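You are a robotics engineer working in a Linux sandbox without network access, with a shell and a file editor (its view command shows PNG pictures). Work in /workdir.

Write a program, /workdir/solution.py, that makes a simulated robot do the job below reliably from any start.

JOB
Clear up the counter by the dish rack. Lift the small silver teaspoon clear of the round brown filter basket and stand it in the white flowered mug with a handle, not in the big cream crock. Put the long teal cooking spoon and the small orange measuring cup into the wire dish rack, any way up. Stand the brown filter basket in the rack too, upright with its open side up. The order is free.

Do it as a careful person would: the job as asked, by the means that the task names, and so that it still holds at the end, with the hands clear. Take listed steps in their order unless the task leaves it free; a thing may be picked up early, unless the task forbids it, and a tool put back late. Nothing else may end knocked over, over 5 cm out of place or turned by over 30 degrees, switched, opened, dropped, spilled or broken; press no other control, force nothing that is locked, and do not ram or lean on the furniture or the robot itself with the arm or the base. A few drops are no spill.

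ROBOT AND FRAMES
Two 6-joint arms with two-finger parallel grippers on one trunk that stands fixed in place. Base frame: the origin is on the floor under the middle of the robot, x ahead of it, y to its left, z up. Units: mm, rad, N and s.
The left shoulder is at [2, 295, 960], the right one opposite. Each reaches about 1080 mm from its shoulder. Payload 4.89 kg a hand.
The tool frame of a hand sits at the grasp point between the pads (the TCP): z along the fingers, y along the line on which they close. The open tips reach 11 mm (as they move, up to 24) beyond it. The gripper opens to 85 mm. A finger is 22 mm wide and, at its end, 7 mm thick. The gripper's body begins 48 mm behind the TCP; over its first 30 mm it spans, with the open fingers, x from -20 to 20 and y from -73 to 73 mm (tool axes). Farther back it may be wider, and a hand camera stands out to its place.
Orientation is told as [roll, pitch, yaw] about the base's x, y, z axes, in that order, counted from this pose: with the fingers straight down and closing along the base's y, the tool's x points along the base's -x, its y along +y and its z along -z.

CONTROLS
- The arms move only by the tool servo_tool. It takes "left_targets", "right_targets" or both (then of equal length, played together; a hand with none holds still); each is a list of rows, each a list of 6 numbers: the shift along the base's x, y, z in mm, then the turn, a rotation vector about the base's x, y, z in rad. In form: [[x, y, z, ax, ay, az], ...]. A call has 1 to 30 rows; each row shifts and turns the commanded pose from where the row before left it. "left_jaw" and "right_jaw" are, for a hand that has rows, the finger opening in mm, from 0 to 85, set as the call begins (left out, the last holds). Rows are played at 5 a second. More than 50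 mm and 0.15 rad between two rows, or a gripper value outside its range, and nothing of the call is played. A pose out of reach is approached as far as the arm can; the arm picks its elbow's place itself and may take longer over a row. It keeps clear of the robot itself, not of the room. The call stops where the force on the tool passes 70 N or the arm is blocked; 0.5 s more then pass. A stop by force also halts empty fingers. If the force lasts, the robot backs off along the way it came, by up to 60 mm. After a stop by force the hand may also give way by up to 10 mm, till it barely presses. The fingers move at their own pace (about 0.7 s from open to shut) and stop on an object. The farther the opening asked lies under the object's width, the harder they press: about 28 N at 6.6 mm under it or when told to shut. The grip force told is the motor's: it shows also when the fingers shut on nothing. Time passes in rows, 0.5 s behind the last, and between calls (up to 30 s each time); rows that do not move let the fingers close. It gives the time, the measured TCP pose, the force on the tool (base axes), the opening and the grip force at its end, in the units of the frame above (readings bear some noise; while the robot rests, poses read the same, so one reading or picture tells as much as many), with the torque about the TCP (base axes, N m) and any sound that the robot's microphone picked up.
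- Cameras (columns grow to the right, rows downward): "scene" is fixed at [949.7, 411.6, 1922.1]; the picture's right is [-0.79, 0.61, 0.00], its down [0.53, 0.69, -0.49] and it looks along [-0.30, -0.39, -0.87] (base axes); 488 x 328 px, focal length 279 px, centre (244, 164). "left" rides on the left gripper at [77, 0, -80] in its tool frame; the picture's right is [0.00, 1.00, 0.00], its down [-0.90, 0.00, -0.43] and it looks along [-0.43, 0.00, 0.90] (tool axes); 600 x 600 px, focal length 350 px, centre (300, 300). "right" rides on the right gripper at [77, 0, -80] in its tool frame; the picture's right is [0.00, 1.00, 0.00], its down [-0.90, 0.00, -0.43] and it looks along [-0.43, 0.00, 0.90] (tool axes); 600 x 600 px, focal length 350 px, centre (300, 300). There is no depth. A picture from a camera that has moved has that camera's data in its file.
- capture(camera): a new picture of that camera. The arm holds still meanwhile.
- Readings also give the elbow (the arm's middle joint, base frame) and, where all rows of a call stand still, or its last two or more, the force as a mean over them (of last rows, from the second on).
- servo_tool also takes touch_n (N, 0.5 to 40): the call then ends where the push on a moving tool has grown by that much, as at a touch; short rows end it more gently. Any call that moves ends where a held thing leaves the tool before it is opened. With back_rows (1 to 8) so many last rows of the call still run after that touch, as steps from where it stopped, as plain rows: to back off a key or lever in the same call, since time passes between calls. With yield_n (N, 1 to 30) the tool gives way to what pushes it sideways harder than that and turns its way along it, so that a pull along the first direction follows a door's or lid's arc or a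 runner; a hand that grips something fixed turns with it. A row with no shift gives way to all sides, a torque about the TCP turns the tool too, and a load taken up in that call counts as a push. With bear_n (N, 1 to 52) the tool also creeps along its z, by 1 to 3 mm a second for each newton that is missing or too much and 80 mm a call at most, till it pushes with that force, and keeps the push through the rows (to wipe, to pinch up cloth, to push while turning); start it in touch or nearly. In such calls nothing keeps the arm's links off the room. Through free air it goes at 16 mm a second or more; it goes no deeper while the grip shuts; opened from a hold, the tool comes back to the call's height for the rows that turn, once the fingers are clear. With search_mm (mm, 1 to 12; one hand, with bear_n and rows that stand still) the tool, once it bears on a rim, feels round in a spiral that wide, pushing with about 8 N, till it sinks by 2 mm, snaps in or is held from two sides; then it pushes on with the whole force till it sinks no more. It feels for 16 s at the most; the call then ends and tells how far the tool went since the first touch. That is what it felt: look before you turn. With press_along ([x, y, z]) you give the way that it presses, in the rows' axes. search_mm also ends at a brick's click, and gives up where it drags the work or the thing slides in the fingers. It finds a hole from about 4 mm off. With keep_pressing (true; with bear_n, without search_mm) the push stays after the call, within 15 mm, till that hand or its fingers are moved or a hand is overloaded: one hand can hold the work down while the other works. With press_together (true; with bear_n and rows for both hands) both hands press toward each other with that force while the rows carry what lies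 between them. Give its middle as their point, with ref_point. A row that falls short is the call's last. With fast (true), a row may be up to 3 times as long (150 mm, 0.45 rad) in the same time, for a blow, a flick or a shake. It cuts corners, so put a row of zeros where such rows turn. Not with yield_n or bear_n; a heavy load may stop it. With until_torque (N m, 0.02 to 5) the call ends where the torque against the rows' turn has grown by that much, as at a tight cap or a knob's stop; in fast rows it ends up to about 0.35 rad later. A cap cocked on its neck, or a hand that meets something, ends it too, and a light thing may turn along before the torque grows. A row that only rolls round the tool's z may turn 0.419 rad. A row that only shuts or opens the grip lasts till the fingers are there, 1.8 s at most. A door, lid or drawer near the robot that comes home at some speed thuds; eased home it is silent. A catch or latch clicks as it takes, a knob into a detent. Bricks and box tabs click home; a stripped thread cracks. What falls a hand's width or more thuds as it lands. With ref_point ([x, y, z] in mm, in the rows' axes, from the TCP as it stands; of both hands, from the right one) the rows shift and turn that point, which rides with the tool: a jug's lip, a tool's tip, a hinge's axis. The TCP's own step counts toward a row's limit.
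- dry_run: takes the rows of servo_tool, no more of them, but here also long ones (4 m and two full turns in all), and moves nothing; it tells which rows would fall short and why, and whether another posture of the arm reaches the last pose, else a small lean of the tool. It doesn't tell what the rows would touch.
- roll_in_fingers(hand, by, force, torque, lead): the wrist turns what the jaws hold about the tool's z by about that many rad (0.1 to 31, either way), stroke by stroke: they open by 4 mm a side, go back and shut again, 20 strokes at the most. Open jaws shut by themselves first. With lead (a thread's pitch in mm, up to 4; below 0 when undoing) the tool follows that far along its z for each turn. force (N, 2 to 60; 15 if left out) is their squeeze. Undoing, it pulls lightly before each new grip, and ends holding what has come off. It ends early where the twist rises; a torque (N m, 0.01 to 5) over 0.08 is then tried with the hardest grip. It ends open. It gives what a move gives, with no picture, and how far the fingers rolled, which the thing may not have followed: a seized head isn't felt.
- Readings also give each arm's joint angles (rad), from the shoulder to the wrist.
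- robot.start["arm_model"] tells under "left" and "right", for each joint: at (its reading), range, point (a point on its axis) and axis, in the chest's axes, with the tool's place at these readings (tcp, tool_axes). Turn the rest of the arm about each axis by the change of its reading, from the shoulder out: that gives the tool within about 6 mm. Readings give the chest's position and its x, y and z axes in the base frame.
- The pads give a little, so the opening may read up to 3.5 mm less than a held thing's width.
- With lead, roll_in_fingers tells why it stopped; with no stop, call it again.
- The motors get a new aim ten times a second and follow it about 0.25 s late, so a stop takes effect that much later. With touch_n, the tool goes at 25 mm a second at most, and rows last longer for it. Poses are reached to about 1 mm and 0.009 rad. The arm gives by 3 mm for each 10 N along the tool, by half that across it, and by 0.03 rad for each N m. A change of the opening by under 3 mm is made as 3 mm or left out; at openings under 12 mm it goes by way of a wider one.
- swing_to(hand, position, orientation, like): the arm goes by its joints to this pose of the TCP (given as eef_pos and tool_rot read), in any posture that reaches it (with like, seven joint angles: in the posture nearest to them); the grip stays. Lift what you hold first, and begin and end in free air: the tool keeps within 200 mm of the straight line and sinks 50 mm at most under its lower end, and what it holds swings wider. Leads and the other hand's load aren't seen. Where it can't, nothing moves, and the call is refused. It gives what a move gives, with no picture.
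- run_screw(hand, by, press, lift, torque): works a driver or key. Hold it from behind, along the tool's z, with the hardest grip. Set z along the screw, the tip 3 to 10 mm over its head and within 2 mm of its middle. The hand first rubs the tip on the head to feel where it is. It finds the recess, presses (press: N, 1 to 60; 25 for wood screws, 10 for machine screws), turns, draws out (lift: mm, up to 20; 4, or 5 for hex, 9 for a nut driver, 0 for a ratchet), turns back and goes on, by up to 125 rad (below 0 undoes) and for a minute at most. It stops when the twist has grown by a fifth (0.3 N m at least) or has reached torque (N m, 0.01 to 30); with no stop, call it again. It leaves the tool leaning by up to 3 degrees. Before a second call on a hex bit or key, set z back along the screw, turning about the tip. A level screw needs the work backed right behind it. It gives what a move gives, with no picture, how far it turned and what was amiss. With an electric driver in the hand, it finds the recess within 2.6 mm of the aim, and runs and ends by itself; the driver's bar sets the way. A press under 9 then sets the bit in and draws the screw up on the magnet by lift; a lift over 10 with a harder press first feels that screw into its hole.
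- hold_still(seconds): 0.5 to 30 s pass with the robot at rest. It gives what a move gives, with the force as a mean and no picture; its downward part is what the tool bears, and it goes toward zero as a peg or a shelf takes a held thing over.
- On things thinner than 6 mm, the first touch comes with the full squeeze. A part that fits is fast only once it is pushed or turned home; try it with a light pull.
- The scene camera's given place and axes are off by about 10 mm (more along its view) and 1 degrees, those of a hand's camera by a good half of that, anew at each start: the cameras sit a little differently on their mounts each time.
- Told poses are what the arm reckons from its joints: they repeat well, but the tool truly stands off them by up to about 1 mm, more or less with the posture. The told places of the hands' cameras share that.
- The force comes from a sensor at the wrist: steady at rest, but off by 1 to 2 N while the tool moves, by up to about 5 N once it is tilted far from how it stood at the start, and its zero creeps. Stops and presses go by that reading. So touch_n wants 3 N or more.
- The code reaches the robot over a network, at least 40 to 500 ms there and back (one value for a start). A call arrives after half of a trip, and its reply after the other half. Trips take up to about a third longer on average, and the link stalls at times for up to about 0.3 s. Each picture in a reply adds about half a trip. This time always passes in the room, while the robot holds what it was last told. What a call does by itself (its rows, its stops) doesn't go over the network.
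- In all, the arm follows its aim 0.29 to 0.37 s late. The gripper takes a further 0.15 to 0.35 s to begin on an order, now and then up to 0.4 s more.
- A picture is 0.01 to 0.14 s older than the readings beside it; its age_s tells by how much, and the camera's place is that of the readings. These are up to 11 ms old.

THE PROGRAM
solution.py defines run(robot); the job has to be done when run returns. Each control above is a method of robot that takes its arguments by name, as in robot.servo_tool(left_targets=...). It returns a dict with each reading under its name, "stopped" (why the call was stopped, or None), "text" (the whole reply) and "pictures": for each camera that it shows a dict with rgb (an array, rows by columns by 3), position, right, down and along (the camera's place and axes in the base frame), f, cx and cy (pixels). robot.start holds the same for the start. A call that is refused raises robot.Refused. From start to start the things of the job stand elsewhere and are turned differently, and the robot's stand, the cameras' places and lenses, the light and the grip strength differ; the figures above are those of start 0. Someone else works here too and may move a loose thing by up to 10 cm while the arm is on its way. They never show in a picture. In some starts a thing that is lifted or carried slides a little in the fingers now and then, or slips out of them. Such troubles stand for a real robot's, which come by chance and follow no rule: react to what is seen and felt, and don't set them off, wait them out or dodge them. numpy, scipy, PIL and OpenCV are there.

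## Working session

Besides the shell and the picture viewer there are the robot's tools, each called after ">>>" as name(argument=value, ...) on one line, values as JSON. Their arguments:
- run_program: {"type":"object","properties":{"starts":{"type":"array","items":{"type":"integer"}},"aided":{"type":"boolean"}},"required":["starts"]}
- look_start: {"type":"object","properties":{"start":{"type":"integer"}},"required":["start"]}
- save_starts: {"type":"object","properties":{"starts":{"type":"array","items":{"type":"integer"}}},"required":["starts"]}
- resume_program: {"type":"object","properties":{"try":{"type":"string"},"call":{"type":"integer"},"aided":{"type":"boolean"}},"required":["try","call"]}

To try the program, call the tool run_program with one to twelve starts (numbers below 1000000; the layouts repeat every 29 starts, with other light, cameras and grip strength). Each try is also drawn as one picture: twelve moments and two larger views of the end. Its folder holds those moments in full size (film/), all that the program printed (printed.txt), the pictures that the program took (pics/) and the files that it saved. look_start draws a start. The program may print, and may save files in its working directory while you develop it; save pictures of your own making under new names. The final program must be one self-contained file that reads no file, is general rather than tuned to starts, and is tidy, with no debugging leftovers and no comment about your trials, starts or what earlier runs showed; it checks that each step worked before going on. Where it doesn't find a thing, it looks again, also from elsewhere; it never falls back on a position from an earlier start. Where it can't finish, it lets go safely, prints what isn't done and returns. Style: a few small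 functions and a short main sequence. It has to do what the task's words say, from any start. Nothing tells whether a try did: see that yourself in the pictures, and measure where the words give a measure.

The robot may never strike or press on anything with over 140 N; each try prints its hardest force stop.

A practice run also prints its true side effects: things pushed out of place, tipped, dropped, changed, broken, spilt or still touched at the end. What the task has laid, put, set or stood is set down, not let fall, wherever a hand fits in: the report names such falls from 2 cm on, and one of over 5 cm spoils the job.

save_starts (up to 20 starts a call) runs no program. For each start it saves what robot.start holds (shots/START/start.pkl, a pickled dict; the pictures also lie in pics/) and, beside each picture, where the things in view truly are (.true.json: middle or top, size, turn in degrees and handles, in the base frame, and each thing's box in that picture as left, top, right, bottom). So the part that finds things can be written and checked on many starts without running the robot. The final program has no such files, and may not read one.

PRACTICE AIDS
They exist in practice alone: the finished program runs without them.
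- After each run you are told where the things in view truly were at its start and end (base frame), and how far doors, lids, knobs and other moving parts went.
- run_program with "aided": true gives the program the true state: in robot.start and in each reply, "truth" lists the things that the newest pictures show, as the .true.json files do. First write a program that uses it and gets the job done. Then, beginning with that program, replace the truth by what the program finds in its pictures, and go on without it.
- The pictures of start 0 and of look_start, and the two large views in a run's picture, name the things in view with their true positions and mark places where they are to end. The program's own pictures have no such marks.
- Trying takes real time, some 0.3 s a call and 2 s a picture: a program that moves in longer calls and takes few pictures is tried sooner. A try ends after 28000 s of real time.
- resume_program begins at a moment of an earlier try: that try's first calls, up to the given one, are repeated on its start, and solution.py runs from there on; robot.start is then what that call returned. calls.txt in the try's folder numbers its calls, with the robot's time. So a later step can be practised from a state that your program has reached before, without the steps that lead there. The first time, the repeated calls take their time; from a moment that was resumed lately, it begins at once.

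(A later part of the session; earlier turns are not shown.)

```bash
cd /workdir && wc -l dev/main.py && cat dev/main.py | sed -n 1,400p
```

```text
799 dev/main.py
"""Clear the counter: teaspoon into the mug; cooking spoon, cup and filter basket into the dish rack.

The hand cameras are calibrated from a few views, and shape models are fitted to their pictures.
Grips and places are chosen for clearance and reach, and things are set down by touch.
Lengths are in mm and angles in degrees; poses are 4 x 4 matrices in the base frame.
"""
import itertools
from collections import namedtuple

import cv2
import numpy as np
from scipy.optimize import least_squares
from scipy.spatial import cKDTree
from scipy.spatial.transform import Rotation

SPOON, CUP, TEASPOON, BASKET, MUG, RACK = (
    "cooking spoon", "measuring cup", "teaspoon", "filter basket", "mug", "dish rack")
JOB = (SPOON, CUP, TEASPOON, BASKET)
TRIES = 5

COUNTER, RACK_FLOOR, MUG_FLOOR = 900.0, 912.0, 909.0
FREE_HEIGHT = 1050.0                    # above the rack's rail and all that stands on the counter
COUNTER_EDGE = -325.0                   # from the middle of the rack
NEAR = 45.0                             # the last stretch to a thing or a place is straight and slow
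CAMERA = np.array([77.0, 0.0, -80.0])   # in the tool frame
CLEAR_ROWS = 345                        # the fingers hide the picture below this row
IMPOSSIBLE = 100.0                      # strain of a pose that collides or is out of reach
X, Y, UP = np.eye(3)

# Boxes to keep clear of (lowest and highest corner), from the middle of the rack's foot.
BOXES = np.array([
    [[-204, -148, 0], [-197, 148, 121]], [[-204, -148, 0], [204, -141, 121]],       # rack walls
    [[-204, 141, 0], [204, 148, 121]], [[-204, -148, 0], [204, -124, 24]],
    [[-204, 124, 0], [204, 148, 24]], [[98, -125, 0], [260, 125, 230]],             # pan
    [[-295, -182, 0], [-287, 182, 16]], [[-295, -182, 0], [235, -174, 16]],         # drain tray's rim
    [[-67, -1200, 251], [400, -236, 900]], [[-100, -1200, 400], [0, -236, 500]],    # cupboard, knobs
    [[-45, -236, 410], [400, -160, 700]], [[15, -650, 0], [400, -260, 50]],         # shelf, baking tray
    [[-325, -1200, 0], [400, -668, 155]],                                           # crock's corner
], float)

# Where the cameras survey the rack and the counter from, and what they aim at, in the same frame.
SURVEY = {"left": ([[-300, 140, 350], [-260, 30, 350], [-350, -100, 350]], [-135, -10, 20]),
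          "right": ([[-350, -290, 350], [-290, -450, 390], [-330, -600, 350]], [-175, -430, 30])}

rng = np.random.default_rng(0)


class Trouble(Exception):
    """A step did not work."""


# ---------------------------------------------------------------- geometry

def unit(v):
    return v / np.maximum(np.linalg.norm(v, axis=-1, keepdims=True), 1e-9)


def shift(offset):
    offset = np.asarray(offset, float)
    pose = np.tile(np.eye(4), offset.shape[:-1] + (1, 1))
    pose[..., :3, 3] = offset
    return pose


def turn(axis, degrees):
    vector = np.radians(degrees)[..., None] * axis
    pose = shift(0 * vector)
    pose[..., :3, :3] = Rotation.from_rotvec(vector.reshape(-1, 3)).as_matrix().reshape(pose[..., :3, :3].shape)
    return pose


def carry(pose, points):
    return points @ np.swapaxes(pose[..., :3, :3], -1, -2) + pose[..., None, :3, 3]


def thing_pose(state):
    """Pose of a thing from its x, y, z, heading, tilt and spin about its own axis."""
    return shift(state[..., :3]) @ turn(UP, state[..., 3]) @ turn(Y, state[..., 4]) @ turn(UP, state[..., 5])


def tool_pose(state):
    """Pose of a tool from its x, y, z, lean about x and y, and yaw; all zero points straight down."""
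    return shift(state[..., :3]) @ turn(state[..., 3:] * [1, 1, 0], 1.0) @ turn(UP, state[..., 5]) @ turn(Y, 180.0)


def tool_state(pose):
    axis = unit(np.cross(-UP, pose[..., :3, 2]))
    lean = np.degrees(np.arccos(np.clip(-pose[..., 2, 2], -1, 1)))
    level = turn(axis, -lean) @ pose
    yaw = np.degrees(np.arctan2(-level[..., 0, 1], level[..., 1, 1]))
    return np.concatenate([pose[..., :3, 3], axis[..., :2] * lean[..., None], yaw[..., None]], -1)


def path(poses, step):
    """Tool poses along straight legs; the wrist never turns the way round that meets its stop."""
    states = tool_state(np.array(poses))
    legs = [np.linspace(a, b, 2 + int(max(np.linalg.norm((b - a)[:3]) / step, np.linalg.norm((b - a)[3:]) / 7)))[1:]
            for a, b in zip(states, states[1:])]
    return tool_pose(np.vstack([states[:1], *legs]))


def aim(eye, target):
    """Tool pose that has the camera at eye and the target in the clear part of its picture."""
    way = unit(target - eye)
    lean = turn(unit(np.cross(-UP, way)), np.degrees(np.arccos(-way[2])))
    return shift(eye) @ lean @ turn(Y, 189.0) @ shift(-CAMERA)


def climb(score, states, steps, spread, finest, brood=40):
    """Improve states side by side by ever smaller random steps; gives the better ones, the best first."""
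    while spread > finest:
        shape = (len(states), brood, len(steps))
        tries = states[:, None] + spread * steps * rng.normal(size=shape) * rng.random(shape) ** 2
        tries[:, 0] = states
        scores = score(tries.reshape(-1, len(steps))).reshape(shape[:2])
        keep = np.argsort(-scores.max(axis=1))[:max(6, int(0.9 * len(states)))]
        states, spread = tries[keep, scores.argmax(axis=1)[keep]], 0.88 * spread
    return states


def best_few(score, states, count):
    scores = np.concatenate([score(part) for part in np.array_split(states, 1 + len(states) // 5000)])
    return states[np.argsort(-scores)[:count]]


# ---------------------------------------------------------------- models (z is a thing's axis)

def dashes(corners, step):
    """Middles and directions of short pieces of a polyline."""
    far = np.r_[0, np.cumsum(np.linalg.norm(np.diff(corners, axis=0), axis=1))]
    at = np.linspace(0, far[-1], 2 + int(far[-1] / step))
    dots = np.stack([np.interp(at, far, c) for c in np.transpose(corners)], 1)
    return np.stack([(dots[1:] + dots[:-1]) / 2, unit(np.diff(dots, axis=0))], 1)


def oval(centre, a, b, step):
    angle = np.linspace(0, 2 * np.pi, 60)
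    return dashes(centre + np.outer(np.cos(angle), a) + np.outer(np.sin(angle), b), step)


def vessel(top, foot, height, bottom=True):
    """Outline and skin of a round, open thing."""
    def ring(radius, part, step):
        return oval((part - 0.5) * height * UP, radius * X, radius * Y, step)
    outline = [ring(top, 1, top / 5), ring(top - 3, 1, top / 4), ring(foot, 0, foot / 3)]
    wall = [ring(foot + (top - foot) * part - 1, part, 4) for part in np.linspace(0, 1, int(height / 4))]
    floor = [ring(radius, 0, 4) for radius in np.arange(2, foot - 2, 4) if bottom]
    return np.vstack(outline), np.vstack(floor + wall)[:, 0]


def spoon(length, bowl, breadth, neck, end, rise):
    top, throat = length / 2, bowl - length / 2
    handle = dashes([[0, neck, throat], [0, end, top], [0, -end, top], [0, -neck, throat]], length / 40)
    outline = np.vstack([handle, oval([rise, 0, throat - bowl / 2], breadth / 2 * Y, bowl / 2 * UP, length / 30)])
    ends = outline[np.abs(outline[:, 0, 2]) > 0.93 * top]  # count thrice: they tell a spoon from a long edge
    return np.vstack([outline, ends, ends]), np.vstack([outline[:, 0] * [1, part, 1] for part in (0.9, 0.4)])


def mug():
    outline, skin = vessel(39.5, 36, 95, bottom=False)
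    handle = np.array([[38, 0, 32], [66, 0, 32], [74, 0, 15], [72, 0, -10], [58, 0, -26], [38, 0, -28]])
    sides = np.vstack([dashes(handle + 6 * side * Y, 7) for side in (-1, 1)])
    return np.vstack([outline, sides]), np.vstack([skin, sides[:, 0]])


def rack():
    side = np.array([[200, 145, 0], [-175, 145, 0], [-193, 138, 0], [-200, 120, 0]])
    rail = np.vstack([side, side[::-1] * [1, -1, 1]])
    wires = [dashes([[x, -110, 12], [x, 110, 12]], 45) for x in range(-168, 60, 30)]
    tray = dashes([[-100, 184, 15], [-289, 184, 15], [-289, -184, 15], [-100, -184, 15]], 25)
    outline = np.vstack([dashes(rail + 118 * UP, 14), dashes(rail + 68 * UP, 20), *wires, tray])
    return outline, outline[:, 0]


# colour: ranges of hue and saturation; rests: tilts at which it lies still;
# steps: how freely a fit changes each part of its state; seen: the match from which it counts as found
Model = namedtuple("Model", "outline skin colour rests steps seen")
MODELS = {
    SPOON: Model(*spoon(236, 87, 64, 6, 6, 4), (160, 205, 0.35, 1), [90], [1, 1, 1, 0.6, 0.6, 2], 0.4),
    CUP: Model(*vessel(26.5, 23, 35), (-10, 25, 0.58, 1), [0, 85, 180], [1, 1, 1, 6, 3, 0], 0.4),
    TEASPOON: Model(*spoon(135, 43, 28, 3.5, 7, 5), None, [90], [1, 1, 0.6, 1, 0.6, 1], 0.38),
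    BASKET: Model(*vessel(48, 41, 65), (22, 50, 0.55, 1), [0, 85, 180], [1, 1, 1, 4, 2, 0], 0.3),
    MUG: Model(*mug(), (-60, 300, 0, 0.22), [0], [1, 1, 0, 4, 0, 0], 0.45),
    RACK: Model(*rack(), None, [0], [1, 1, 0, 0.3, 0, 0], 0.25),
}

# The pads close across the thing's axis, radius off it and height along it, depth beyond the TCP.
Grip = namedtuple("Grip", "radius height depth jaw widths")
GRIPS = {
    SPOON: Grip(0, -10, 16, 21, (6, 17)),
    CUP: Grip(0, 0, 13, 76, (40, 58)),
    TEASPOON: Grip(0, 63, 12, 26, (0.6, 17)),
    BASKET: Grip(45.5, 32.5, 0, 30, (1, 14)),
}
SPOTS = {SPOON: [-50, 80], CUP: [-30, -10], BASKET: [-120, -60]}  # in the rack, leaving room for each other


# ---------------------------------------------------------------- seeing

class View:
    """A hand camera's picture, corrected for the error of the camera's mount."""

    def __init__(self, picture, mount):
        axes = Rotation.from_matrix(np.c_[picture["right"], picture["down"], picture["along"]])
        self.eye = picture["position"] + axes.apply(mount[:3])
        self.axes = (axes * Rotation.from_rotvec(mount[3:], degrees=True)).as_matrix()
        self.focal, self.centre = picture["f"], complex(picture["cx"] - 0.5, picture["cy"] - 0.5)
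        self.rgb = picture["rgb"][:CLEAR_ROWS]
        self.layers = {}

    def pixels(self, points):
        """Where points show, as column + 1j * row."""
        p = (points - np.float32(self.eye)) @ np.float32(self.axes)
        return self.centre + self.focal * (p[..., 0] + 1j * p[..., 1]) / np.maximum(p[..., 2], 1)

    def rays(self, pixels):
        p = (pixels - self.centre) / self.focal
        return unit(np.c_[p.real, p.imag, np.ones(len(p))] @ self.axes.T)

    def sample(self, colour, blur, pixels):
        """The map of a colour (None: of edges) at these pixels; the last channel is 1 inside the picture."""
        if (colour, blur) not in self.layers:
            image = cv2.GaussianBlur(np.float32(self.rgb) / 255, (0, 0), 0.8)
            layer = np.dstack([colour_map(image, colour) if colour else edge_map(image), np.ones(image.shape[:2])])
            self.layers[colour, blur] = cv2.GaussianBlur(np.float32(layer), (0, 0), blur)
        return cv2.remap(self.layers[colour, blur], np.float32(pixels.real), np.float32(pixels.imag), cv2.INTER_LINEAR)


def edge_map(image):
    """Strength and doubled direction of the edges."""
    slope = cv2.Sobel(image, -1, 1, 0, scale=1 / 8) + 1j * cv2.Sobel(image, -1, 0, 1, scale=1 / 8)
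    square = (slope ** 2).mean(axis=2)
    square /= np.abs(square) + 0.02 ** 2
    return np.dstack([square.real, square.imag])


def colour_map(image, colour):
    hue, saturation, value = cv2.split(cv2.cvtColor(image, cv2.COLOR_RGB2HSV))
    inside = ((hue - colour[0]) % 360 <= colour[1] - colour[0]) & (saturation >= colour[2]) & (saturation <= colour[3])
    return np.where(value < 0.15, 0.3, inside)


def match(name, poses, views, blur=1.0, count=200):
    """How well the pictures show the thing's outline and colour at each pose, from 0 to 1."""
    model, poses = MODELS[name], np.float32(poses)
    outline, skin = (np.float32(p[np.linspace(0, len(p) - 1, min(len(p), count)).astype(int)]) for p in model[:2])
    points, ahead, body = (carry(poses, p) for p in (outline[:, 0], outline.sum(axis=1), skin))
    edges = colours = 0
    for view in views:
        at = view.pixels(points)
        way = np.exp(2j * np.angle(view.pixels(ahead) - at))
        edge = view.sample(None, blur, at)
        edges += np.stack([-edge[..., 0] * way.real - edge[..., 1] * way.imag, edge[..., 2]]).mean(axis=2)
        if model.colour:
            colours += view.sample(model.colour, blur, view.pixels(body)).mean(axis=1).T
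    parts = [edges, colours] if model.colour else [edges]
    return np.prod([np.maximum(total, 0) / np.maximum(seen, min(2, 0.5 * len(views)))
                    for total, seen in parts], axis=0) ** (1 / len(parts))


def fit(name, states, views):
    """The state in the range of those given that the pictures show best, and its match."""
    def score(blur, count):
        return lambda tries: match(name, thing_pose(np.clip(tries, low, high)), views, blur, count)
    steps = np.array(MODELS[name].steps)
    low, high = states.min(axis=0) - 10 * steps, states.max(axis=0) + 10 * steps
    states = climb(score(3.0, 40), best_few(score(4.0, 24), states, 60), steps, 25, 3)
    state = np.clip(climb(score(1.0, 120), np.clip(states, low, high), steps, 8, 0.5)[0], low, high)
    return state, match(name, thing_pose(state[None]), views)[0]


def lowest(name, states):
    """How far the thing reaches below its middle."""
    return -(thing_pose(states)[..., 2, :3] @ MODELS[name].skin[::7].T).min(axis=-1)


def scatter(name, places, floors, tilts):
    """States of the thing at these places, turned at random, resting on one of the floors."""
    count = len(places)
    states = np.c_[places, rng.choice(floors, count), rng.uniform(-180, 180, count),
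                   rng.choice(tilts, count), np.full(count, 180)]
    states[:, 2] += lowest(name, states)
    return states


def haunts(name, scene):
    """Where the thing may be, the likelier first: places, floors and tilts."""
    def near(other):
        return scene[other][:2] + rng.normal(0, 12, (12000, 2))

    def over(low, high, count):
        return scene[RACK][:2] + rng.uniform(low, high, (count, 2))
    if name == MUG:
        yield over([-310, -700], [40, -200], 20000), [COUNTER], [0]
    elif name != TEASPOON:
        tilts = [*MODELS[name].rests] * 12 + [*range(0, 180, 15)]
        yield over([-320, -680], [100, 180], 20000), [COUNTER, RACK_FLOOR, RACK_FLOOR + 50], tilts
    else:
        if BASKET in scene:
            yield near(BASKET), [scene[BASKET][2] + 32.5], [90]
        if MUG in scene:
            yield near(MUG), [MUG_FLOOR], range(10, 45, 3)
        if BASKET in scene:
            yield near(BASKET), [scene[BASKET][2] - 30], range(35, 70, 3)
        yield over([-310, -680], [40, -200], 250000), [COUNTER], [90]
        yield over([-280, -170], [100, 170], 150000), [COUNTER + 4, RACK_FLOOR], [90]


def find(name, scene, views):
    """The thing's state, or None if the pictures don't show it."""
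    for places, floors, tilts in haunts(name, scene):
        state, _ = fit(name, scatter(name, places, floors, tilts), views)
        turned = scatter(name, state[:2] + rng.normal(0, 3, (2000, 2)), floors, tilts)
        state, score = fit(name, np.vstack([state, turned]), views)
        if score > MODELS[name].seen:
            return state
    return None


def feature_pairs(pictures):
    """Pixels of the same features in every two pictures."""
    sift = cv2.SIFT_create(contrastThreshold=0.02, enable_precise_upscale=True)
    free = np.zeros(pictures[0]["rgb"].shape[:2], np.uint8)
    free[:CLEAR_ROWS] = free[:520, 215:390] = 1  # the room also shows between the open fingers
    features = [sift.detectAndCompute(p["rgb"], free) for p in pictures]
    pairs = []
    for (i, (keys, looks)), (j, (other_keys, other_looks)) in itertools.combinations(enumerate(features), 2):
        if min(len(keys), len(other_keys)) > 10:
            same = [a for a, b in cv2.BFMatcher().knnMatch(looks, other_looks, k=2) if a.distance < 0.7 * b.distance]
            pairs.append((i, j, np.array([complex(*keys[m.queryIdx].pt) for m in same]),
                          np.array([complex(*other_keys[m.trainIdx].pt) for m in same])))
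    return [pair for pair in pairs if len(pair[2]) > 10]


def fit_mount(pictures):
    """The shift and turn of a camera that make its rays to common features meet, and how many meet."""
    def misses(mount):
        views, out = [View(p, mount) for p in pictures], [mount * usual ** -1 / 10]
        for i, j, first, second in pairs:
            line, a, b = unit(views[j].eye - views[i].eye), views[i].rays(first), views[j].rays(second)
            across = np.linalg.norm(np.c_[np.cross(line, a), np.cross(line, b)], axis=1)
            out.append(views[i].focal * (np.cross(a, b) @ line) / across)
        return np.concatenate(out)
    pairs, usual, mount = feature_pairs(pictures), np.repeat([6, 0.5], 3), np.zeros(6)
    for pixels in (4, 1, 0.4):
        mount = least_squares(misses, mount, loss="cauchy", f_scale=pixels, x_scale=usual).x
    return mount, np.sum(np.abs(misses(mount)) < 0.5)


# ---------------------------------------------------------------- planning

def hand_balls(jaw):
    """Balls that cover a hand, in the tool frame: x, y, z, radius and how close each may come to things."""
    half, tip = jaw / 2, 24.4 - 13.4 * (jaw / 85) ** 2.5
    links = [(half + 17, tip - 47), (0.3 * jaw + 36, -46 - 0.18 * jaw), (0.11 * jaw + 54, -68 - 0.22 * jaw)]
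    pads = [(x, side * (half + r), tip - back, r, 3) for side in (-1, 1) for x in (-7.5, 0, 7.5)
            for back, r in ((3.5, 3.5), (13, 3.5), (26, 4))]
    fingers = [(x, side * y, z, 11, 2.5) for side in (-1, 1) for x in (-9, 9) for y, z in links]
    body = [(0, 22, -75, 22, 1), (0, -22, -75, 22, 1), (84, 0, -100, 22, 1), (-40, 0, -102, 26, 1)]
    return np.array(pads + fingers + body + [(0, 0, -back, 42, 1) for back in range(125, 300, 34)])


def arm_posture(hand, poses):
    """Points along the wrist and forearm, and how much reach, roll or bend of the wrist is left, for tool poses."""
    wrist = poses[..., :3, 3] - 242 * poses[..., :3, 2]
    x, y = np.moveaxis((wrist - hand.base)[..., :2], -1, 0)
    heading = np.arctan2(y, x) + hand.sign * np.arcsin(134 / np.maximum(np.hypot(x, y), 134))
    ahead = np.stack([np.cos(heading), np.sin(heading), 0 * x], -1)
    across = np.cross(UP, ahead)
    link = unit(np.cross(across, poses[..., :3, 2]))
    knuckle = wrist + 100 * link
    far, high = np.sum((knuckle - hand.base) * ahead, -1), (knuckle - hand.base)[..., 2]
    span = np.hypot(far, high)
    rise = np.arctan2(high, far) + np.arccos(np.clip((425 ** 2 + span ** 2 - 392 ** 2) / (850 * span), -1, 1))
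    elbow = hand.base + 425 * (np.cos(rise)[..., None] * ahead + np.sin(rise)[..., None] * UP)
    end = knuckle + 127 * hand.sign * across
    points = [(wrist + knuckle) / 2, knuckle + 20 * link, (knuckle + end) / 2]
    points += [end + part * (elbow - end) for part in np.linspace(0, 0.75, 6)]
    roll = np.degrees(np.arccos(np.clip(np.sum(link * poses[..., :3, 0], -1), -1, 1)))
    bend = np.degrees(np.arccos(np.abs(np.sum(across * poses[..., :3, 2], -1)).clip(0, 1)))
    return np.stack(points, -2), np.min([1.5 * (814 - span), 168 - roll, bend - 20], axis=0)


class Room:
    """What a hand has to keep clear of: the fixed boxes and the things of a scene."""

    def __init__(self, scene, without=None):
        skins = [carry(thing_pose(scene[name]), MODELS[name].skin) for name in scene if name not in (RACK, without)]
        self.things = cKDTree(np.vstack([np.zeros((1, 3)), *skins]))
        self.to_rack = np.linalg.inv(thing_pose(scene[RACK]))

    def distance(self, points):
        flat = points.reshape(-1, 3)
        x, y, z = np.float32(carry(self.to_rack, flat).T)
        least = self.things.query(flat, distance_upper_bound=65)[0] ** 2
        for low, high in np.float32(BOXES):
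            least = np.minimum(least, sum((c - np.clip(c, a, b)) ** 2 for c, a, b in zip((x, y, z), low, high)))
        return np.sqrt(least).reshape(points.shape[:-1])

    def strain(self, hand, poses, jaw, load=None):
```

```bash
cd /workdir && cat dev/main.py | sed -n 400,800p
```

```text
    def strain(self, hand, poses, jaw, load=None):
        """0 where all is clear, in easy reach and the load (points in the tool frame) is well over the counter."""
        balls, (arm, spare) = hand_balls(jaw), arm_posture(hand, poses)
        centres = carry(poses, balls[:, :3])
        above = centres[..., 2] - COUNTER + 18 * (balls[:, 3] < 5)  # the pads may go down till they touch
        gaps = [((np.minimum(self.distance(centres), above) - balls[:, 3]) * balls[:, 4]).min(axis=-1),
                self.distance(arm).min(axis=-1) - 45, arm[..., 2].min(axis=-1) - COUNTER - 75, spare]
        if load is not None:  # it may start or end in touch with something, so it never rules a pose out
            inward = carry(self.to_rack @ poses, load)[..., 0].mean(axis=-1) - COUNTER_EDGE
            gaps += [0.8 * self.distance(carry(poses, load)).min(axis=-1) + 0.1, np.maximum(0.2 * inward, 0.1)]
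        return IMPOSSIBLE * (np.clip(1 - np.array(gaps) / 16, 0, None) ** 2).max(axis=0)


def load_of(name, grasps):
    """Points of a held thing in the tool frame; a grasp is the tool's pose in the thing's frame."""
    skin = MODELS[name].skin
    return carry(np.linalg.inv(grasps), skin[np.linspace(0, len(skin) - 1, 70).astype(int)])


def grasps_of(name, choices):
    """Grasps from their spin about the thing's axis, pitch about the closing line and the camera's side."""
    grip, (spin, pitch, side) = GRIPS[name], choices.T
    return (turn(UP, spin) @ shift([0, grip.radius, grip.height]) @ turn(Y, 180 + pitch)
            @ turn(UP, 180.0 * (side > 0)) @ shift(-grip.depth * UP))


def goal_range(name, scene):
    """Lowest and highest state in which the thing may be set down."""
    if name == TEASPOON:
        middle, leeway = [*scene[MUG][:2], 0, 0, 14, 0], [15, 15, 0, 180, 12, 180]
    else:
        tilt = np.degrees(np.arccos(np.cos(np.radians(scene[name][4]))))
        tilt = 0 if name == BASKET else min(MODELS[name].rests, key=lambda rest: abs(rest - tilt))
        spin = 180 * (thing_pose(scene[name])[2, 0] > 0)
        middle, leeway = [*scene[RACK][:2] + [-45, 0], 0, 0, tilt, spin], [125, 100, 0, 180, 0, 0]
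    return np.subtract(middle, leeway), np.add(middle, leeway)


def goal_poses(name, states):
    height = (MUG_FLOOR if name == TEASPOON else RACK_FLOOR) + lowest(name, states)
    return thing_pose(np.c_[states[:, :2], height, states[:, 3:]])


def stance_cost(hand, room, poses, jaw, load=None):
    """Strain of standing at the poses and of rising from them, and a little for leaning and turning."""
    state = tool_state(poses)
    return (room.strain(hand, poses, jaw, load) + 0.4 * room.strain(hand, shift([-30, 0, 95]) @ poses, jaw)
            + 0.15 * np.hypot(state[:, 3], state[:, 4]) + 0.4 * np.maximum(state[:, 4], 0) + (state[:, 5] / 60) ** 4)


def hold_cost(name, poses, choices):
    """How unsure the hold is: a lean keeps the pads high on a rod; a flat handle rolls unless met squarely."""
    off_flat = np.abs(choices[:, 0] % 180 - 90)
    if name == TEASPOON:
        return np.minimum(15 + 0.06 * off_flat ** 2, 0.15 * (90 - off_flat) ** 2)
    lean = np.degrees(np.arccos(np.clip(-poses[:, 2, 2], -1, 1)))
    return (lean + 0.7 * np.abs(np.abs(choices[:, 1]) - 90)) * (name == SPOON)


def place_cost(hand, name, scene, room, grasps, states):
    poses, load = goal_poses(name, states) @ grasps, load_of(name, grasps)
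    cost = stance_cost(hand, room, poses, GRIPS[name].jaw, load)
    if name in SPOTS:
        sprawl = np.abs(carry(poses, load)[..., :2] - scene[RACK][:2] - SPOTS[name]).max(axis=1)
        cost += sprawl @ [0.4, 0.6]
    return cost


def cheapest(cost, low, high, seeds=None):
    """The choice between low and high that costs least, and that cost."""
    def score(choices):
        return -cost(np.clip(choices, low, high))
    seeds = best_few(score, rng.uniform(low, high, (3000, len(low))) if seeds is None else seeds, 40)
    best = np.clip(climb(score, seeds, (high - low) / 100, 30, 0.7, brood=24)[0], low, high)
    return best, cost(best[None])[0]


def plan_grasp(hand, name, scene):
    """The grasp with which the thing can best be both taken and set down, and its cost."""
    def pick_cost(choices):
        poses = thing_pose(scene[name]) @ grasps_of(name, choices)
        return stance_cost(hand, full, poses, GRIPS[name].jaw) + hold_cost(name, poses, choices)

    def cost(choices):
        grasps = grasps_of(name, choices[:, :3])
        return pick_cost(choices[:, :3]) + place_cost(hand, name, scene, rest, grasps, choices[:, 3:])
    full, rest = Room(scene), Room(scene, without=name)
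    low, high = (np.r_[360 * side, 150 * side, side, end] for side, end in zip((-1, 1), goal_range(name, scene)))
    seeds = rng.uniform(low, high, (8000, 9))
    seeds[:, :3] = rng.choice(best_few(lambda choices: -pick_cost(choices), seeds[:, :3], 550), len(seeds))
    if name in SPOTS:
        seeds[::2, 3:5] = scene[RACK][:2] + SPOTS[name] + rng.normal(0, 15, (len(seeds) // 2, 2))
    best, total = cheapest(cost, low, high, seeds)
    return grasps_of(name, best[None, :3])[0], total


def plan_place(hand, name, scene, grasp):
    """The tool pose at which the held thing rests in its place."""
    room = Room(scene, without=name)
    best, cost = cheapest(lambda states: place_cost(hand, name, scene, room, grasp, states), *goal_range(name, scene))
    if cost > 1.5 * IMPOSSIBLE:
        raise Trouble("there is no room to set it down")
    return goal_poses(name, best[None])[0] @ grasp


def easiest(hand, room, routes, jaw, load, limit=IMPOSSIBLE):
    """The route with the least strain; its first pose, where the hand may be in touch, doesn't count."""
    strains = [room.strain(hand, path(route, 12)[1:], jaw, load) for route in routes]
    best = np.argmin([strain.max() + 0.05 * np.sum(strain + 3) for strain in strains])
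    if strains[best].max() > limit:
        raise Trouble("there is no free way")
    return routes[best]


def way_out(hand, room, pose, jaw, load=None, limit=IMPOSSIBLE):
    """Poses from a tight place into free air: straight up (if empty, or back along the tool), then aslant."""
    bottom = carry(pose, hand_balls(jaw)[:, :3] if load is None else load)[:, 2].min()
    rise = max(FREE_HEIGHT - bottom, NEAR)
    legs = [min(straight, rise) * UP for straight in (NEAR, 75, 105, 150)] + [-NEAR * pose[:3, 2]] * (load is None)
    routes = [shift([0 * UP, NEAR * unit(leg), leg, rise * UP - back * X]) @ pose
              for leg in legs for back in (0, 20, 55, 110)]
    return easiest(hand, room, routes, jaw, load, limit)


# ---------------------------------------------------------------- acting

class Hand:
    def __init__(self, robot, side):
        self.robot, self.side, self.sign = robot, side, 1 if side == "left" else -1
        self.reading = robot.start
        self.base = np.add(robot.start["chest position"], [60, 420 * self.sign, 0])
        self.park = tool_pose(np.array([480, 310 * self.sign, 1230, 0, -10, 0.0]))
        self.mount = np.zeros(6)
        self.load = None  # points of the held thing in the tool frame

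    @property
    def pose(self):
        pose = shift(self.reading[f"{self.side}_eef_pos"])
        pose[:3, :3] = Rotation.from_euler("xyz", self.reading[f"{self.side}_tool_rot"]).as_matrix()
        return pose @ turn(Y, 180.0)

    @property
    def width(self):
        return self.reading[f"{self.side}_width"]

    def look(self):
        return self.robot.capture(camera=self.side)["pictures"][self.side]

    def grip(self, jaw):
        self.reading = self.robot.servo_tool(**{f"{self.side}_targets": [[0] * 6], f"{self.side}_jaw": jaw})

    def move(self, *goals, step=35, **options):
        """Go through the poses, or as far as a touch if touch_n is given; gives the mm left to the last."""
        poses = path([self.pose, *goals], step)
        turns = Rotation.from_matrix(poses[:, :3, :3])
        rows = np.c_[np.diff(poses[:, :3, 3], axis=0), (turns[1:] * turns[:-1].inv()).as_rotvec()]
        for first in range(0, len(rows), 30):
            self.reading = self.robot.servo_tool(**{f"{self.side}_targets": rows[first:first + 30].tolist()}, **options)
            stop = self.reading["stopped"]
            if self.load is not None and ("left the tool" in (stop or "") or self.width < 0.5):
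                self.load = None
                raise Trouble("it slipped out of the fingers")
            if stop and "touch_n" not in options:
                raise Trouble(stop)
            if stop:
                break
        return np.linalg.norm((self.pose - goals[-1])[:3, 3])

    def travel(self, room, goal):
        """Go to a pose in free air, by a detour if need be."""
        detours = [shift([-back, 0, up]) for back in (0, 60, 140) for up in (0, 50)]
        routes = [[self.pose, detour @ self.pose, detour @ goal, goal] for detour in detours]
        if self.move(*easiest(self, room, routes, self.width, self.load)[1:]) > 10:
            raise Trouble("the arm fell short")

    def enter(self, room, route):
        """Go in by a way out, up to its last stretch."""
        self.travel(room, route[-1])
        if self.move(route[2], route[1], step=8, touch_n=7) > 6:
            raise Trouble("something is in the way")

    def feel(self, goal, beyond=0):
        """Go straight to a pose or so far beyond it, but stop at a touch; gives the mm left to the pose."""
        way = unit((goal - self.pose)[:3, 3])
        return self.move(shift(beyond * way) @ goal, step=2, touch_n=4) - beyond

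    def rise(self, room):
        if carry(self.pose, hand_balls(self.width)[:, :3] if self.load is None else self.load)[:, 2].min() < FREE_HEIGHT - 10:
            self.move(*way_out(self, room, self.pose, self.width, self.load, limit=np.inf)[1:], step=20)

    def withdraw(self, room):
        """Leave whatever is near and go back in front of the robot."""
        self.rise(room)
        if np.linalg.norm(self.pose - self.park) > 10:
            self.travel(room, self.park)

    def calibrate(self):
        """Find how the camera sits on its mount; gives the views taken for that."""
        pictures = [self.robot.start["pictures"][self.side]]
        stands = np.array([[540, 0, 1250, 0, 18, 0], [540, -70, 1210, 22, -4, 60], [540, 70, 1210, -22, -4, -60],
                           [500, 60, 1290, -6, -17, 0], [590, -60, 1220, 5, -22, 0], [620, 0, 1180, 0, -8, 0]], float)
        for extra in range(3):
            for stand in stands + rng.uniform(-10, 10, stands.shape) * extra:
                self.move(tool_pose(stand + [0, 250 * self.sign, 0, 0, 0, 0]), step=45)
                pictures.append(self.look())
            self.mount, agreeing = fit_mount(pictures)
            if agreeing > 300:
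                self.move(self.park)
                return [View(picture, self.mount) for picture in pictures]
        raise Trouble(f"the {self.side} camera could not be calibrated")

    def watch(self, room, eyes, target):
        """Views of the target from the given places."""
        views = []
        for eye in eyes:
            self.travel(room, aim(eye, target))
            views.append(View(self.look(), self.mount))
        return views


def find_rack(hand):
    for _ in range(3):
        views = hand.calibrate()
        count = 20000
        states = np.c_[rng.uniform([800, -50], [1100, 320], (count, 2)), np.full(count, COUNTER),
                       rng.normal(0, 4, count), np.zeros((count, 2))]
        state, score = fit(RACK, states, views)
        if score > MODELS[RACK].seen:
            return state
    raise Trouble("the dish rack was not found")


def survey(hands, settled):
    """The states of the things, and the views. A missing thing is sought from elsewhere too, unless it is settled."""
    scene, views = {RACK: settled[RACK]}, []
    for stray in (0, 35):
        for hand in hands:
            eyes, target = (np.add(points, scene[RACK][:3]) for points in SURVEY[hand.side])
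            views += hand.watch(Room(scene), eyes + stray * rng.uniform([-2, -1, -1], [0, 1, 0], eyes.shape), target)
            hand.withdraw(Room(scene))
        scene[RACK], _ = fit(RACK, scene[RACK][None], views)
        for name in (MUG, BASKET, CUP, SPOON, TEASPOON):
            if name not in scene and (state := find(name, scene, views)) is not None:
                scene[name] = state
        if len({**settled, **scene}) == len(MODELS):
            break
    return {**settled, **scene}, views


def choose_grasp(hands, name, scene):
    """The nearer hand that can do the move, and its grasp."""
    on_left = scene[name][1] > scene[RACK][1] - 170
    for hand in hands if on_left else hands[::-1]:
        grasp, cost = plan_grasp(hand, name, scene)
        if cost < 1.8 * IMPOSSIBLE:
            return hand, grasp
    raise Trouble("no hand can get at it")


def look_closely(hand, name, state, views):
    """Check that the thing is still there, if the camera sees its place; gives how far off it was reckoned."""
    close = View(hand.look(), hand.mount)
    in_sight = close.sample(None, 1.0, close.pixels(carry(thing_pose(state[None]), MODELS[name].skin)))[..., -1].mean()
    if in_sight > 0.4 and fit(name, state[None], [close])[1] < 0.6 * MODELS[name].seen:
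        raise Trouble("it is no longer where it was")
    return (fit(name, state[None], views + 2 * [close])[0] - state)[:3]


def pick_up(hand, name, scene, views, grasp):
    """Take the thing and lift it into free air; gives the grasp that the hand really has."""
    grip, full, rest = GRIPS[name], Room(scene), Room(scene, without=name)
    route = way_out(hand, full, thing_pose(scene[name]) @ grasp, grip.jaw)
    lift = way_out(hand, rest, route[0], grip.widths[1], load_of(name, grasp))
    hand.grip(grip.jaw)
    hand.enter(full, route)
    nudge = shift(look_closely(hand, name, scene[name], views) + UP)
    short = hand.feel(nudge @ route[0])
    if short < 14:
        hand.move(shift(-min(short, 2) * UP) @ hand.pose)  # bear lightly on what the thing lies on
        hand.grip(0)
    if not grip.widths[0] < hand.width < grip.widths[1]:
        hand.grip(grip.jaw)
        hand.move(*route[1:], step=20)
        raise Trouble("the fingers did not get hold of it")
    grasp = np.linalg.inv(nudge @ thing_pose(scene[name])) @ hand.pose
    hand.load = load_of(name, grasp)
    hand.move(*lift[1:], step=15)
    return grasp


def check_over_mug(hand, other, scene, grasp):
    """With the other hand's camera, see where the mug is now and how the teaspoon sits in the fingers."""
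    held = hand.pose @ np.linalg.inv(grasp)
    target = (held[:3, 3] + scene[MUG][:3]) / 2 + 20 * UP
    eyes = target + np.array([[-290, 260, 150], [-210, 400, 200]]) * [1, other.sign, 1]
    views = other.watch(Room(scene, without=TEASPOON), eyes, target)
    scene[MUG] = find(MUG, scene, views)
    if scene[MUG] is None:
        del scene[MUG]
        raise Trouble("the mug is no longer where it was")
    pinch = hand.pose @ shift(GRIPS[TEASPOON].depth * UP)
    slid = pinch @ shift(rng.normal(0, 3, (4000, 3))) @ turn(Y, rng.normal(0, 15, 4000)) @ np.linalg.inv(pinch) @ held
    states = np.c_[slid[:, :3, 3], Rotation.from_matrix(slid[:, :3, :3]).as_euler("ZYZ", degrees=True)]
    state, score = fit(TEASPOON, states, views)
    return np.linalg.inv(thing_pose(state)) @ hand.pose if score > MODELS[TEASPOON].seen else grasp


def set_down(hand, name, room, goal, leeway=22):
    """Lower the held thing until it rests at the goal, or at most leeway above it, and let go."""
    route = way_out(hand, room, goal, GRIPS[name].jaw, hand.load)
    hand.enter(room, route)
    if hand.feel(goal, beyond=12) > leeway:
        raise Trouble("something is in the way")
    hand.load = None
    hand.grip(GRIPS[name].jaw)
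    hand.move(*route[1:], step=20)


def put_back(hand, name, room, origin):
    """Set the held thing down where it came from or, failing that, on what is below it."""
    try:
        hand.rise(room)
        set_down(hand, name, room, origin, leeway=NEAR)
    except Trouble:
        if hand.load is not None:
            hand.feel(shift((COUNTER - hand.pose[2, 3]) * UP) @ hand.pose)
            hand.load = None
            hand.grip(GRIPS[name].jaw)


def put_away(hands, name, scene, views):
    """Move one thing to its place; if that fails on the way, put it back."""
    hand, grasp = choose_grasp(hands, name, scene)
    room = Room(scene, without=name)
    try:
        grasp = pick_up(hand, name, scene, views, grasp)
        goal = plan_place(hand, name, scene, grasp)
        if name == TEASPOON:
            hand.travel(room, way_out(hand, room, goal, GRIPS[name].jaw, hand.load)[-1])
            grasp = check_over_mug(hand, hands[hand is hands[0]], scene, grasp)
            hand.load, goal = load_of(name, grasp), plan_place(hand, name, scene, grasp)
        set_down(hand, name, Room(scene, without=name), goal)
    finally:
        if hand.load is not None:
            put_back(hand, name, Room({RACK: scene[RACK]}), thing_pose(scene[name]) @ grasp)


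def hindrance(name, scene):
    """Why the thing can't be put away now, if it can't."""
    missing = [needed for needed in (name, MUG)[:1 + (name == TEASPOON)] if needed not in scene]
    if missing:
        return f"the {missing[0]} was not found"
    if name == BASKET and TEASPOON in scene:
        offset = (scene[TEASPOON] - scene[BASKET])[:3]
        if np.hypot(*offset[:2]) < 50 and offset[2] > -20:
            return "the teaspoon is still on it"
    return None


def in_place(name, scene):
    if name not in scene or (name == TEASPOON and MUG not in scene):
        return False
    pose = thing_pose(scene[name])
    points = carry(pose, MODELS[name].skin)
    if name == TEASPOON:
        tip = points[points[:, 2].argmin()]
        return np.linalg.norm((tip - scene[MUG][:3])[:2]) < 40 and tip[2] < MUG_FLOOR + 25 and abs(pose[2, 2]) > 0.6
    x, y, z = carry(np.linalg.inv(thing_pose(scene[RACK])), points).T
    inside = np.abs(x).max() < 205 and np.abs(y).max() < 150 and z.min() < 30 and z.mean() < 70
    return inside and (name != BASKET or pose[2, 2] > 0.96)


def run(robot):
    hands = [Hand(robot, "left"), Hand(robot, "right")]
    tries, set_down_well, todo = dict.fromkeys(JOB, 0), set(), list(JOB)
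    try:
        scene = {RACK: find_rack(hands[0])}
        hands[1].calibrate()
        while True:
            scene, views = survey(hands, {name: scene[name] for name in scene if name not in (MUG, *todo)})
            todo = [name for name in JOB if name not in set_down_well or not in_place(name, scene)]
            choices = sorted((name for name in todo if tries[name] < TRIES), key=lambda n: bool(hindrance(n, scene)))
            if not choices:
                break
            name = choices[0]
            set_down_well.discard(name)
            tries[name] += 1
            try:
                if hindrance(name, scene):
                    tries[name] += 2
                    raise Trouble(hindrance(name, scene))
                put_away(hands, name, scene, views)
                set_down_well.add(name)
            except Trouble as trouble:
                print(f"{name}: {trouble}")
            for hand in hands:
                hand.withdraw(Room(scene, without=name))
    except (Trouble, robot.Refused) as trouble:
        print(f"stopped: {trouble}")
    print("not done: " + ", ".join(todo) if todo else "done")
```

```bash
cd /workdir && cat dev/sim.py dev/tail.py dev/build.sh dev/lg.sh; ls runs dev
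```

```text
"kinematic dry test of the planner over layouts"
import sys,time,os; sys.path.insert(0,'/workdir/dev')
import util, data, main
from main import *
np.set_printoptions(precision=0,suppress=True,linewidth=220)
def scene_of(s):
    T=util.truth(s); o=util.off(s)
    return {RACK:np.r_[o[:2]+[945,135],900,0,0,0],MUG:np.r_[data.mugc(T['mug'])[:2],947.5,T['mug']['yaw'],0,0],
      BASKET:np.r_[T['coffee filter basket']['centre'][:2],932.5,0,0,0],CUP:np.r_[T['quarter cup measure']['centre'][:2],917.5,0,0,0],
      SPOON:np.r_[T['cooking spoon']['centre'],93,90,180],TEASPOON:np.r_[T['teaspoon']['centre'][:2],966.5,90,90,180]}
class Rb: 
    def __init__(s,n): s.start=util.start(n)
def worst(h,room,route,jaw,load=None): return room.strain(h,path(route,12)[1:],jaw,load).max()
if __name__=='__main__':
  for s in map(int,sys.argv[1:]):
    sc=scene_of(s); rb=Rb(s); H=[Hand(rb,'left'),Hand(rb,'right')]; o=np.r_[util.off(s),0,0,0]
    out=[]
    for h in H:
        eyes,t=(np.add(p,sc[RACK][:3]) for p in SURVEY[h.side]); out+=[Room(sc).strain(h,aim(e,t),85) for e in eyes]
    print(s,o[:2],'survey',np.array(out))
    for n in [n for n in JOB if n[:2] in os.environ.get('N','co me te fi')]:
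        t=time.time()
        try:
            h=H[n!=SPOON]; g,c=plan_grasp(h,n,sc); P=thing_pose(sc[n])@g; G=plan_place(h,n,sc,g); j=GRIPS[n].jaw; L=load_of(n,g); full,rest=Room(sc),Room(sc,n)
            print('  ',n[:8],round(c),tool_state(P)-o,tool_state(G)-o,np.array([full.strain(h,P,j),rest.strain(h,G,j,L)]),end=' ')
            r1=way_out(h,full,P,j); r2=way_out(h,rest,P,GRIPS[n].widths[1],L); r3=way_out(h,rest,G,j,L)
            print(np.array([worst(h,full,r1,j),worst(h,rest,r2,GRIPS[n].widths[1],L),worst(h,rest,r3,j,L),min(worst(h,rest,[r2[-1],d@r2[-1],d@r3[-1],r3[-1]],j,L) for d in [shift([-b,0,u]) for b in (0,60,140) for u in (0,50)])]),(r1[2]-r1[0])[:3,3],np.array([(r[3]-r[0])[0,3] for r in (r1,r2,r3)]),round(time.time()-t,1))
            Q=G@np.linalg.inv(g); sc[n]=np.r_[Q[:3,3],Rotation.from_matrix(Q[:3,:3]).as_euler('ZYZ',degrees=True)]
        except Trouble as e: print('TROUBLE',n,e)


# ================= development wrapper (not part of the final program)
import time, pickle, traceback
np.set_printoptions(precision=1, suppress=True, linewidth=200)
_LOG = open("log.txt", "w")
_TRUTH = {}
_TN = {"cooking spoon": SPOON, "quarter cup measure": CUP, "teaspoon": TEASPOON, "coffee filter basket": BASKET, "mug": MUG}
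def log(*a): print(*a, file=_LOG, flush=True)
class _Proxy:
    def __init__(s, r): s.r = r; s.start = r.start; s.Refused = r.Refused; s.n = 0; s.hook = None
    def capture(s, **k):
        s.n += 1; l = s.r.capture(**k)
        for t in l.get("truth", []):
            if t["name"] in _TN: _TRUTH[_TN[t["name"]]] = t
        return l
    def servo_tool(s, **k):
        s.n += 1
        l = s.r.servo_tool(**k); h = "left" if "left_targets" in k else "right"
        p = shift(l[h + "_eef_pos"]); p[:3, :3] = Rotation.from_euler("xyz", l[h + "_tool_rot"]).as_matrix()
        log(" ", s.n, h[0], len(k[h + "_targets"]), {a: b for a, b in k.items() if "targets" not in a} or "", l["clock"], tool_state(p @ turn(Y, 180.0)),
            "F", l[h + "_contact_force"], "w", l[h + "_width"], l[h + "_gripper_force"], (l["stopped"] or "")[:70], *[x for x in l["text"].split("\n") if "heard" in x])
        if s.hook: l = s.hook(s, h, k, l) or l
        return l
def _wrap(name, show):
    f = globals()[name]
    def g(*a, **k):
        t = time.process_time()
        try: r = f(*a, **k)
        except Trouble as e:
            log(name, "TROUBLE", e); raise
        log(name, show(r, *a, **k), "t", round(time.process_time() - t, 1)); return r
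    globals()[name] = g
_SURVEYS = []
def _pack(views): return [(v.eye, v.axes, v.focal, v.centre, cv2.imencode(".png", v.rgb)[1].tobytes()) for v in views]
def _save(kind, sc, views):
    _SURVEYS.append(kind); pickle.dump((dict(sc), _pack(views), dict(_TRUTH)), open(f"{kind}{len(_SURVEYS):02d}.pkl", "wb"))
def _true(n):
    t = _TRUTH.get(n); return f" true {t['centre']} yaw {t.get('yaw')} tilt {t.get('tilt')}" if t else ""
def _show_survey(r, *a):
    sc, views = r; _save("survey", sc, views)
    out = f"#{len(_SURVEYS)} {len(views)} views" + "".join(f"\n     {n} {q} {_match(n, thing_pose(q[None]), views)[0]:.2f}{_true(n)}" for n, q in sc.items())
    _TRUTH.clear(); return out
_VIEWS = []
_init = View.__init__
def _new(s, p, m):
    _init(s, p, m); _VIEWS.append(s); del _VIEWS[:-4]
View.__init__ = _new
def _keep(name, kind, count, scene):
    f = globals()[name]
    def g(*a):
        try: return f(*a)
        finally: _save(kind, scene(*a), _VIEWS[-count:]); log("saved", kind, len(_SURVEYS))
    globals()[name] = g
_keep("look_closely", "close", 1, lambda h, n, st, v: {n: st})
_keep("check_over_mug", "overmug", 2, lambda h, o, sc, g: {**sc, "hand": h.pose, "grasp": g})
_wrap("survey", _show_survey)
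_wrap("fit_mount", lambda r, *a: r)
_wrap("find_rack", lambda r, *a: r)
_wrap("plan_grasp", lambda r, h, n, sc: (h.side, n, round(r[1]), tool_state(thing_pose(sc[n]) @ r[0])))
_wrap("plan_place", lambda r, *a: tool_state(r))
_wrap("look_closely", lambda r, h, n, *a: (r, _true(n)))
_wrap("pick_up", lambda r, h, n, sc, v, g: (r - g)[:3, 3])
_wrap("check_over_mug", lambda r, h, o, sc, g: (sc[MUG], carry(np.linalg.inv(r), np.array([[0, 0, -67.], [0, 0, 67]])).ravel(), carry(np.linalg.inv(g), np.array([[0, 0, -67.], [0, 0, 67]])).ravel(), _true(TEASPOON)))
_wrap("set_down", lambda r, *a, **k: "")
_wrap("put_back", lambda r, *a, **k: "")
_match = match
def match(name, poses, views, blur=1.0, count=200):
    r = _match(name, poses, views, blur, count)
    if len(poses) == 1 and blur == 1.0: log("       m", name, len(views), poses[0, :3, 3], poses[0, :3, 2].round(2).tolist(), round(float(r[0]), 2))
    return r
_run = run
def run(robot):
    _run(_Proxy(robot))
#!/bin/bash
cd /workdir; cat dev/main.py dev/tail.py "$@" > solution.py
#!/bin/bash
# condensed log of a try
grep -v '^       m ' /workdir/runs/$1/log.txt | grep -v -E '^  [0-9]+ [lr] [0-9]+  [0-9.]+ \[.*F.*w [0-9.]+ [0-9.]+ $' | sed 's/the force on the tool changed.*/TOUCH/; s/stopped in row//; s/np.int64//; s/array//g; s/  */ /g' | cut -c1-170
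dev:
ba.pkl
ba.py
ba2.pkl
build.sh
cal2.py
data.py
exp1.py
fing.py
geo.py
head.py
lg.sh
main.py
main_v1.py
meas.py
mont.py
proto.py
sim.py
sv.py
tail.py
tvis.py
util.py
vis.py

runs:
003_start0
004_start0
004_start4
004_start8
004_start9
005_start0
006_start0
007_start1
007_start10
007_start12
007_start2
007_start3
007_start4
007_start6
007_start9
008_start1
008_start11
008_start13
008_start16
008_start18
008_start25
008_start27
008_start28
008_start5
008_start7
009_start0
009_start9
010_start0
011_start0
011_start16
011_start2
011_start9
012_start0
012_start10
012_start11
012_start19
012_start2
012_start9
```

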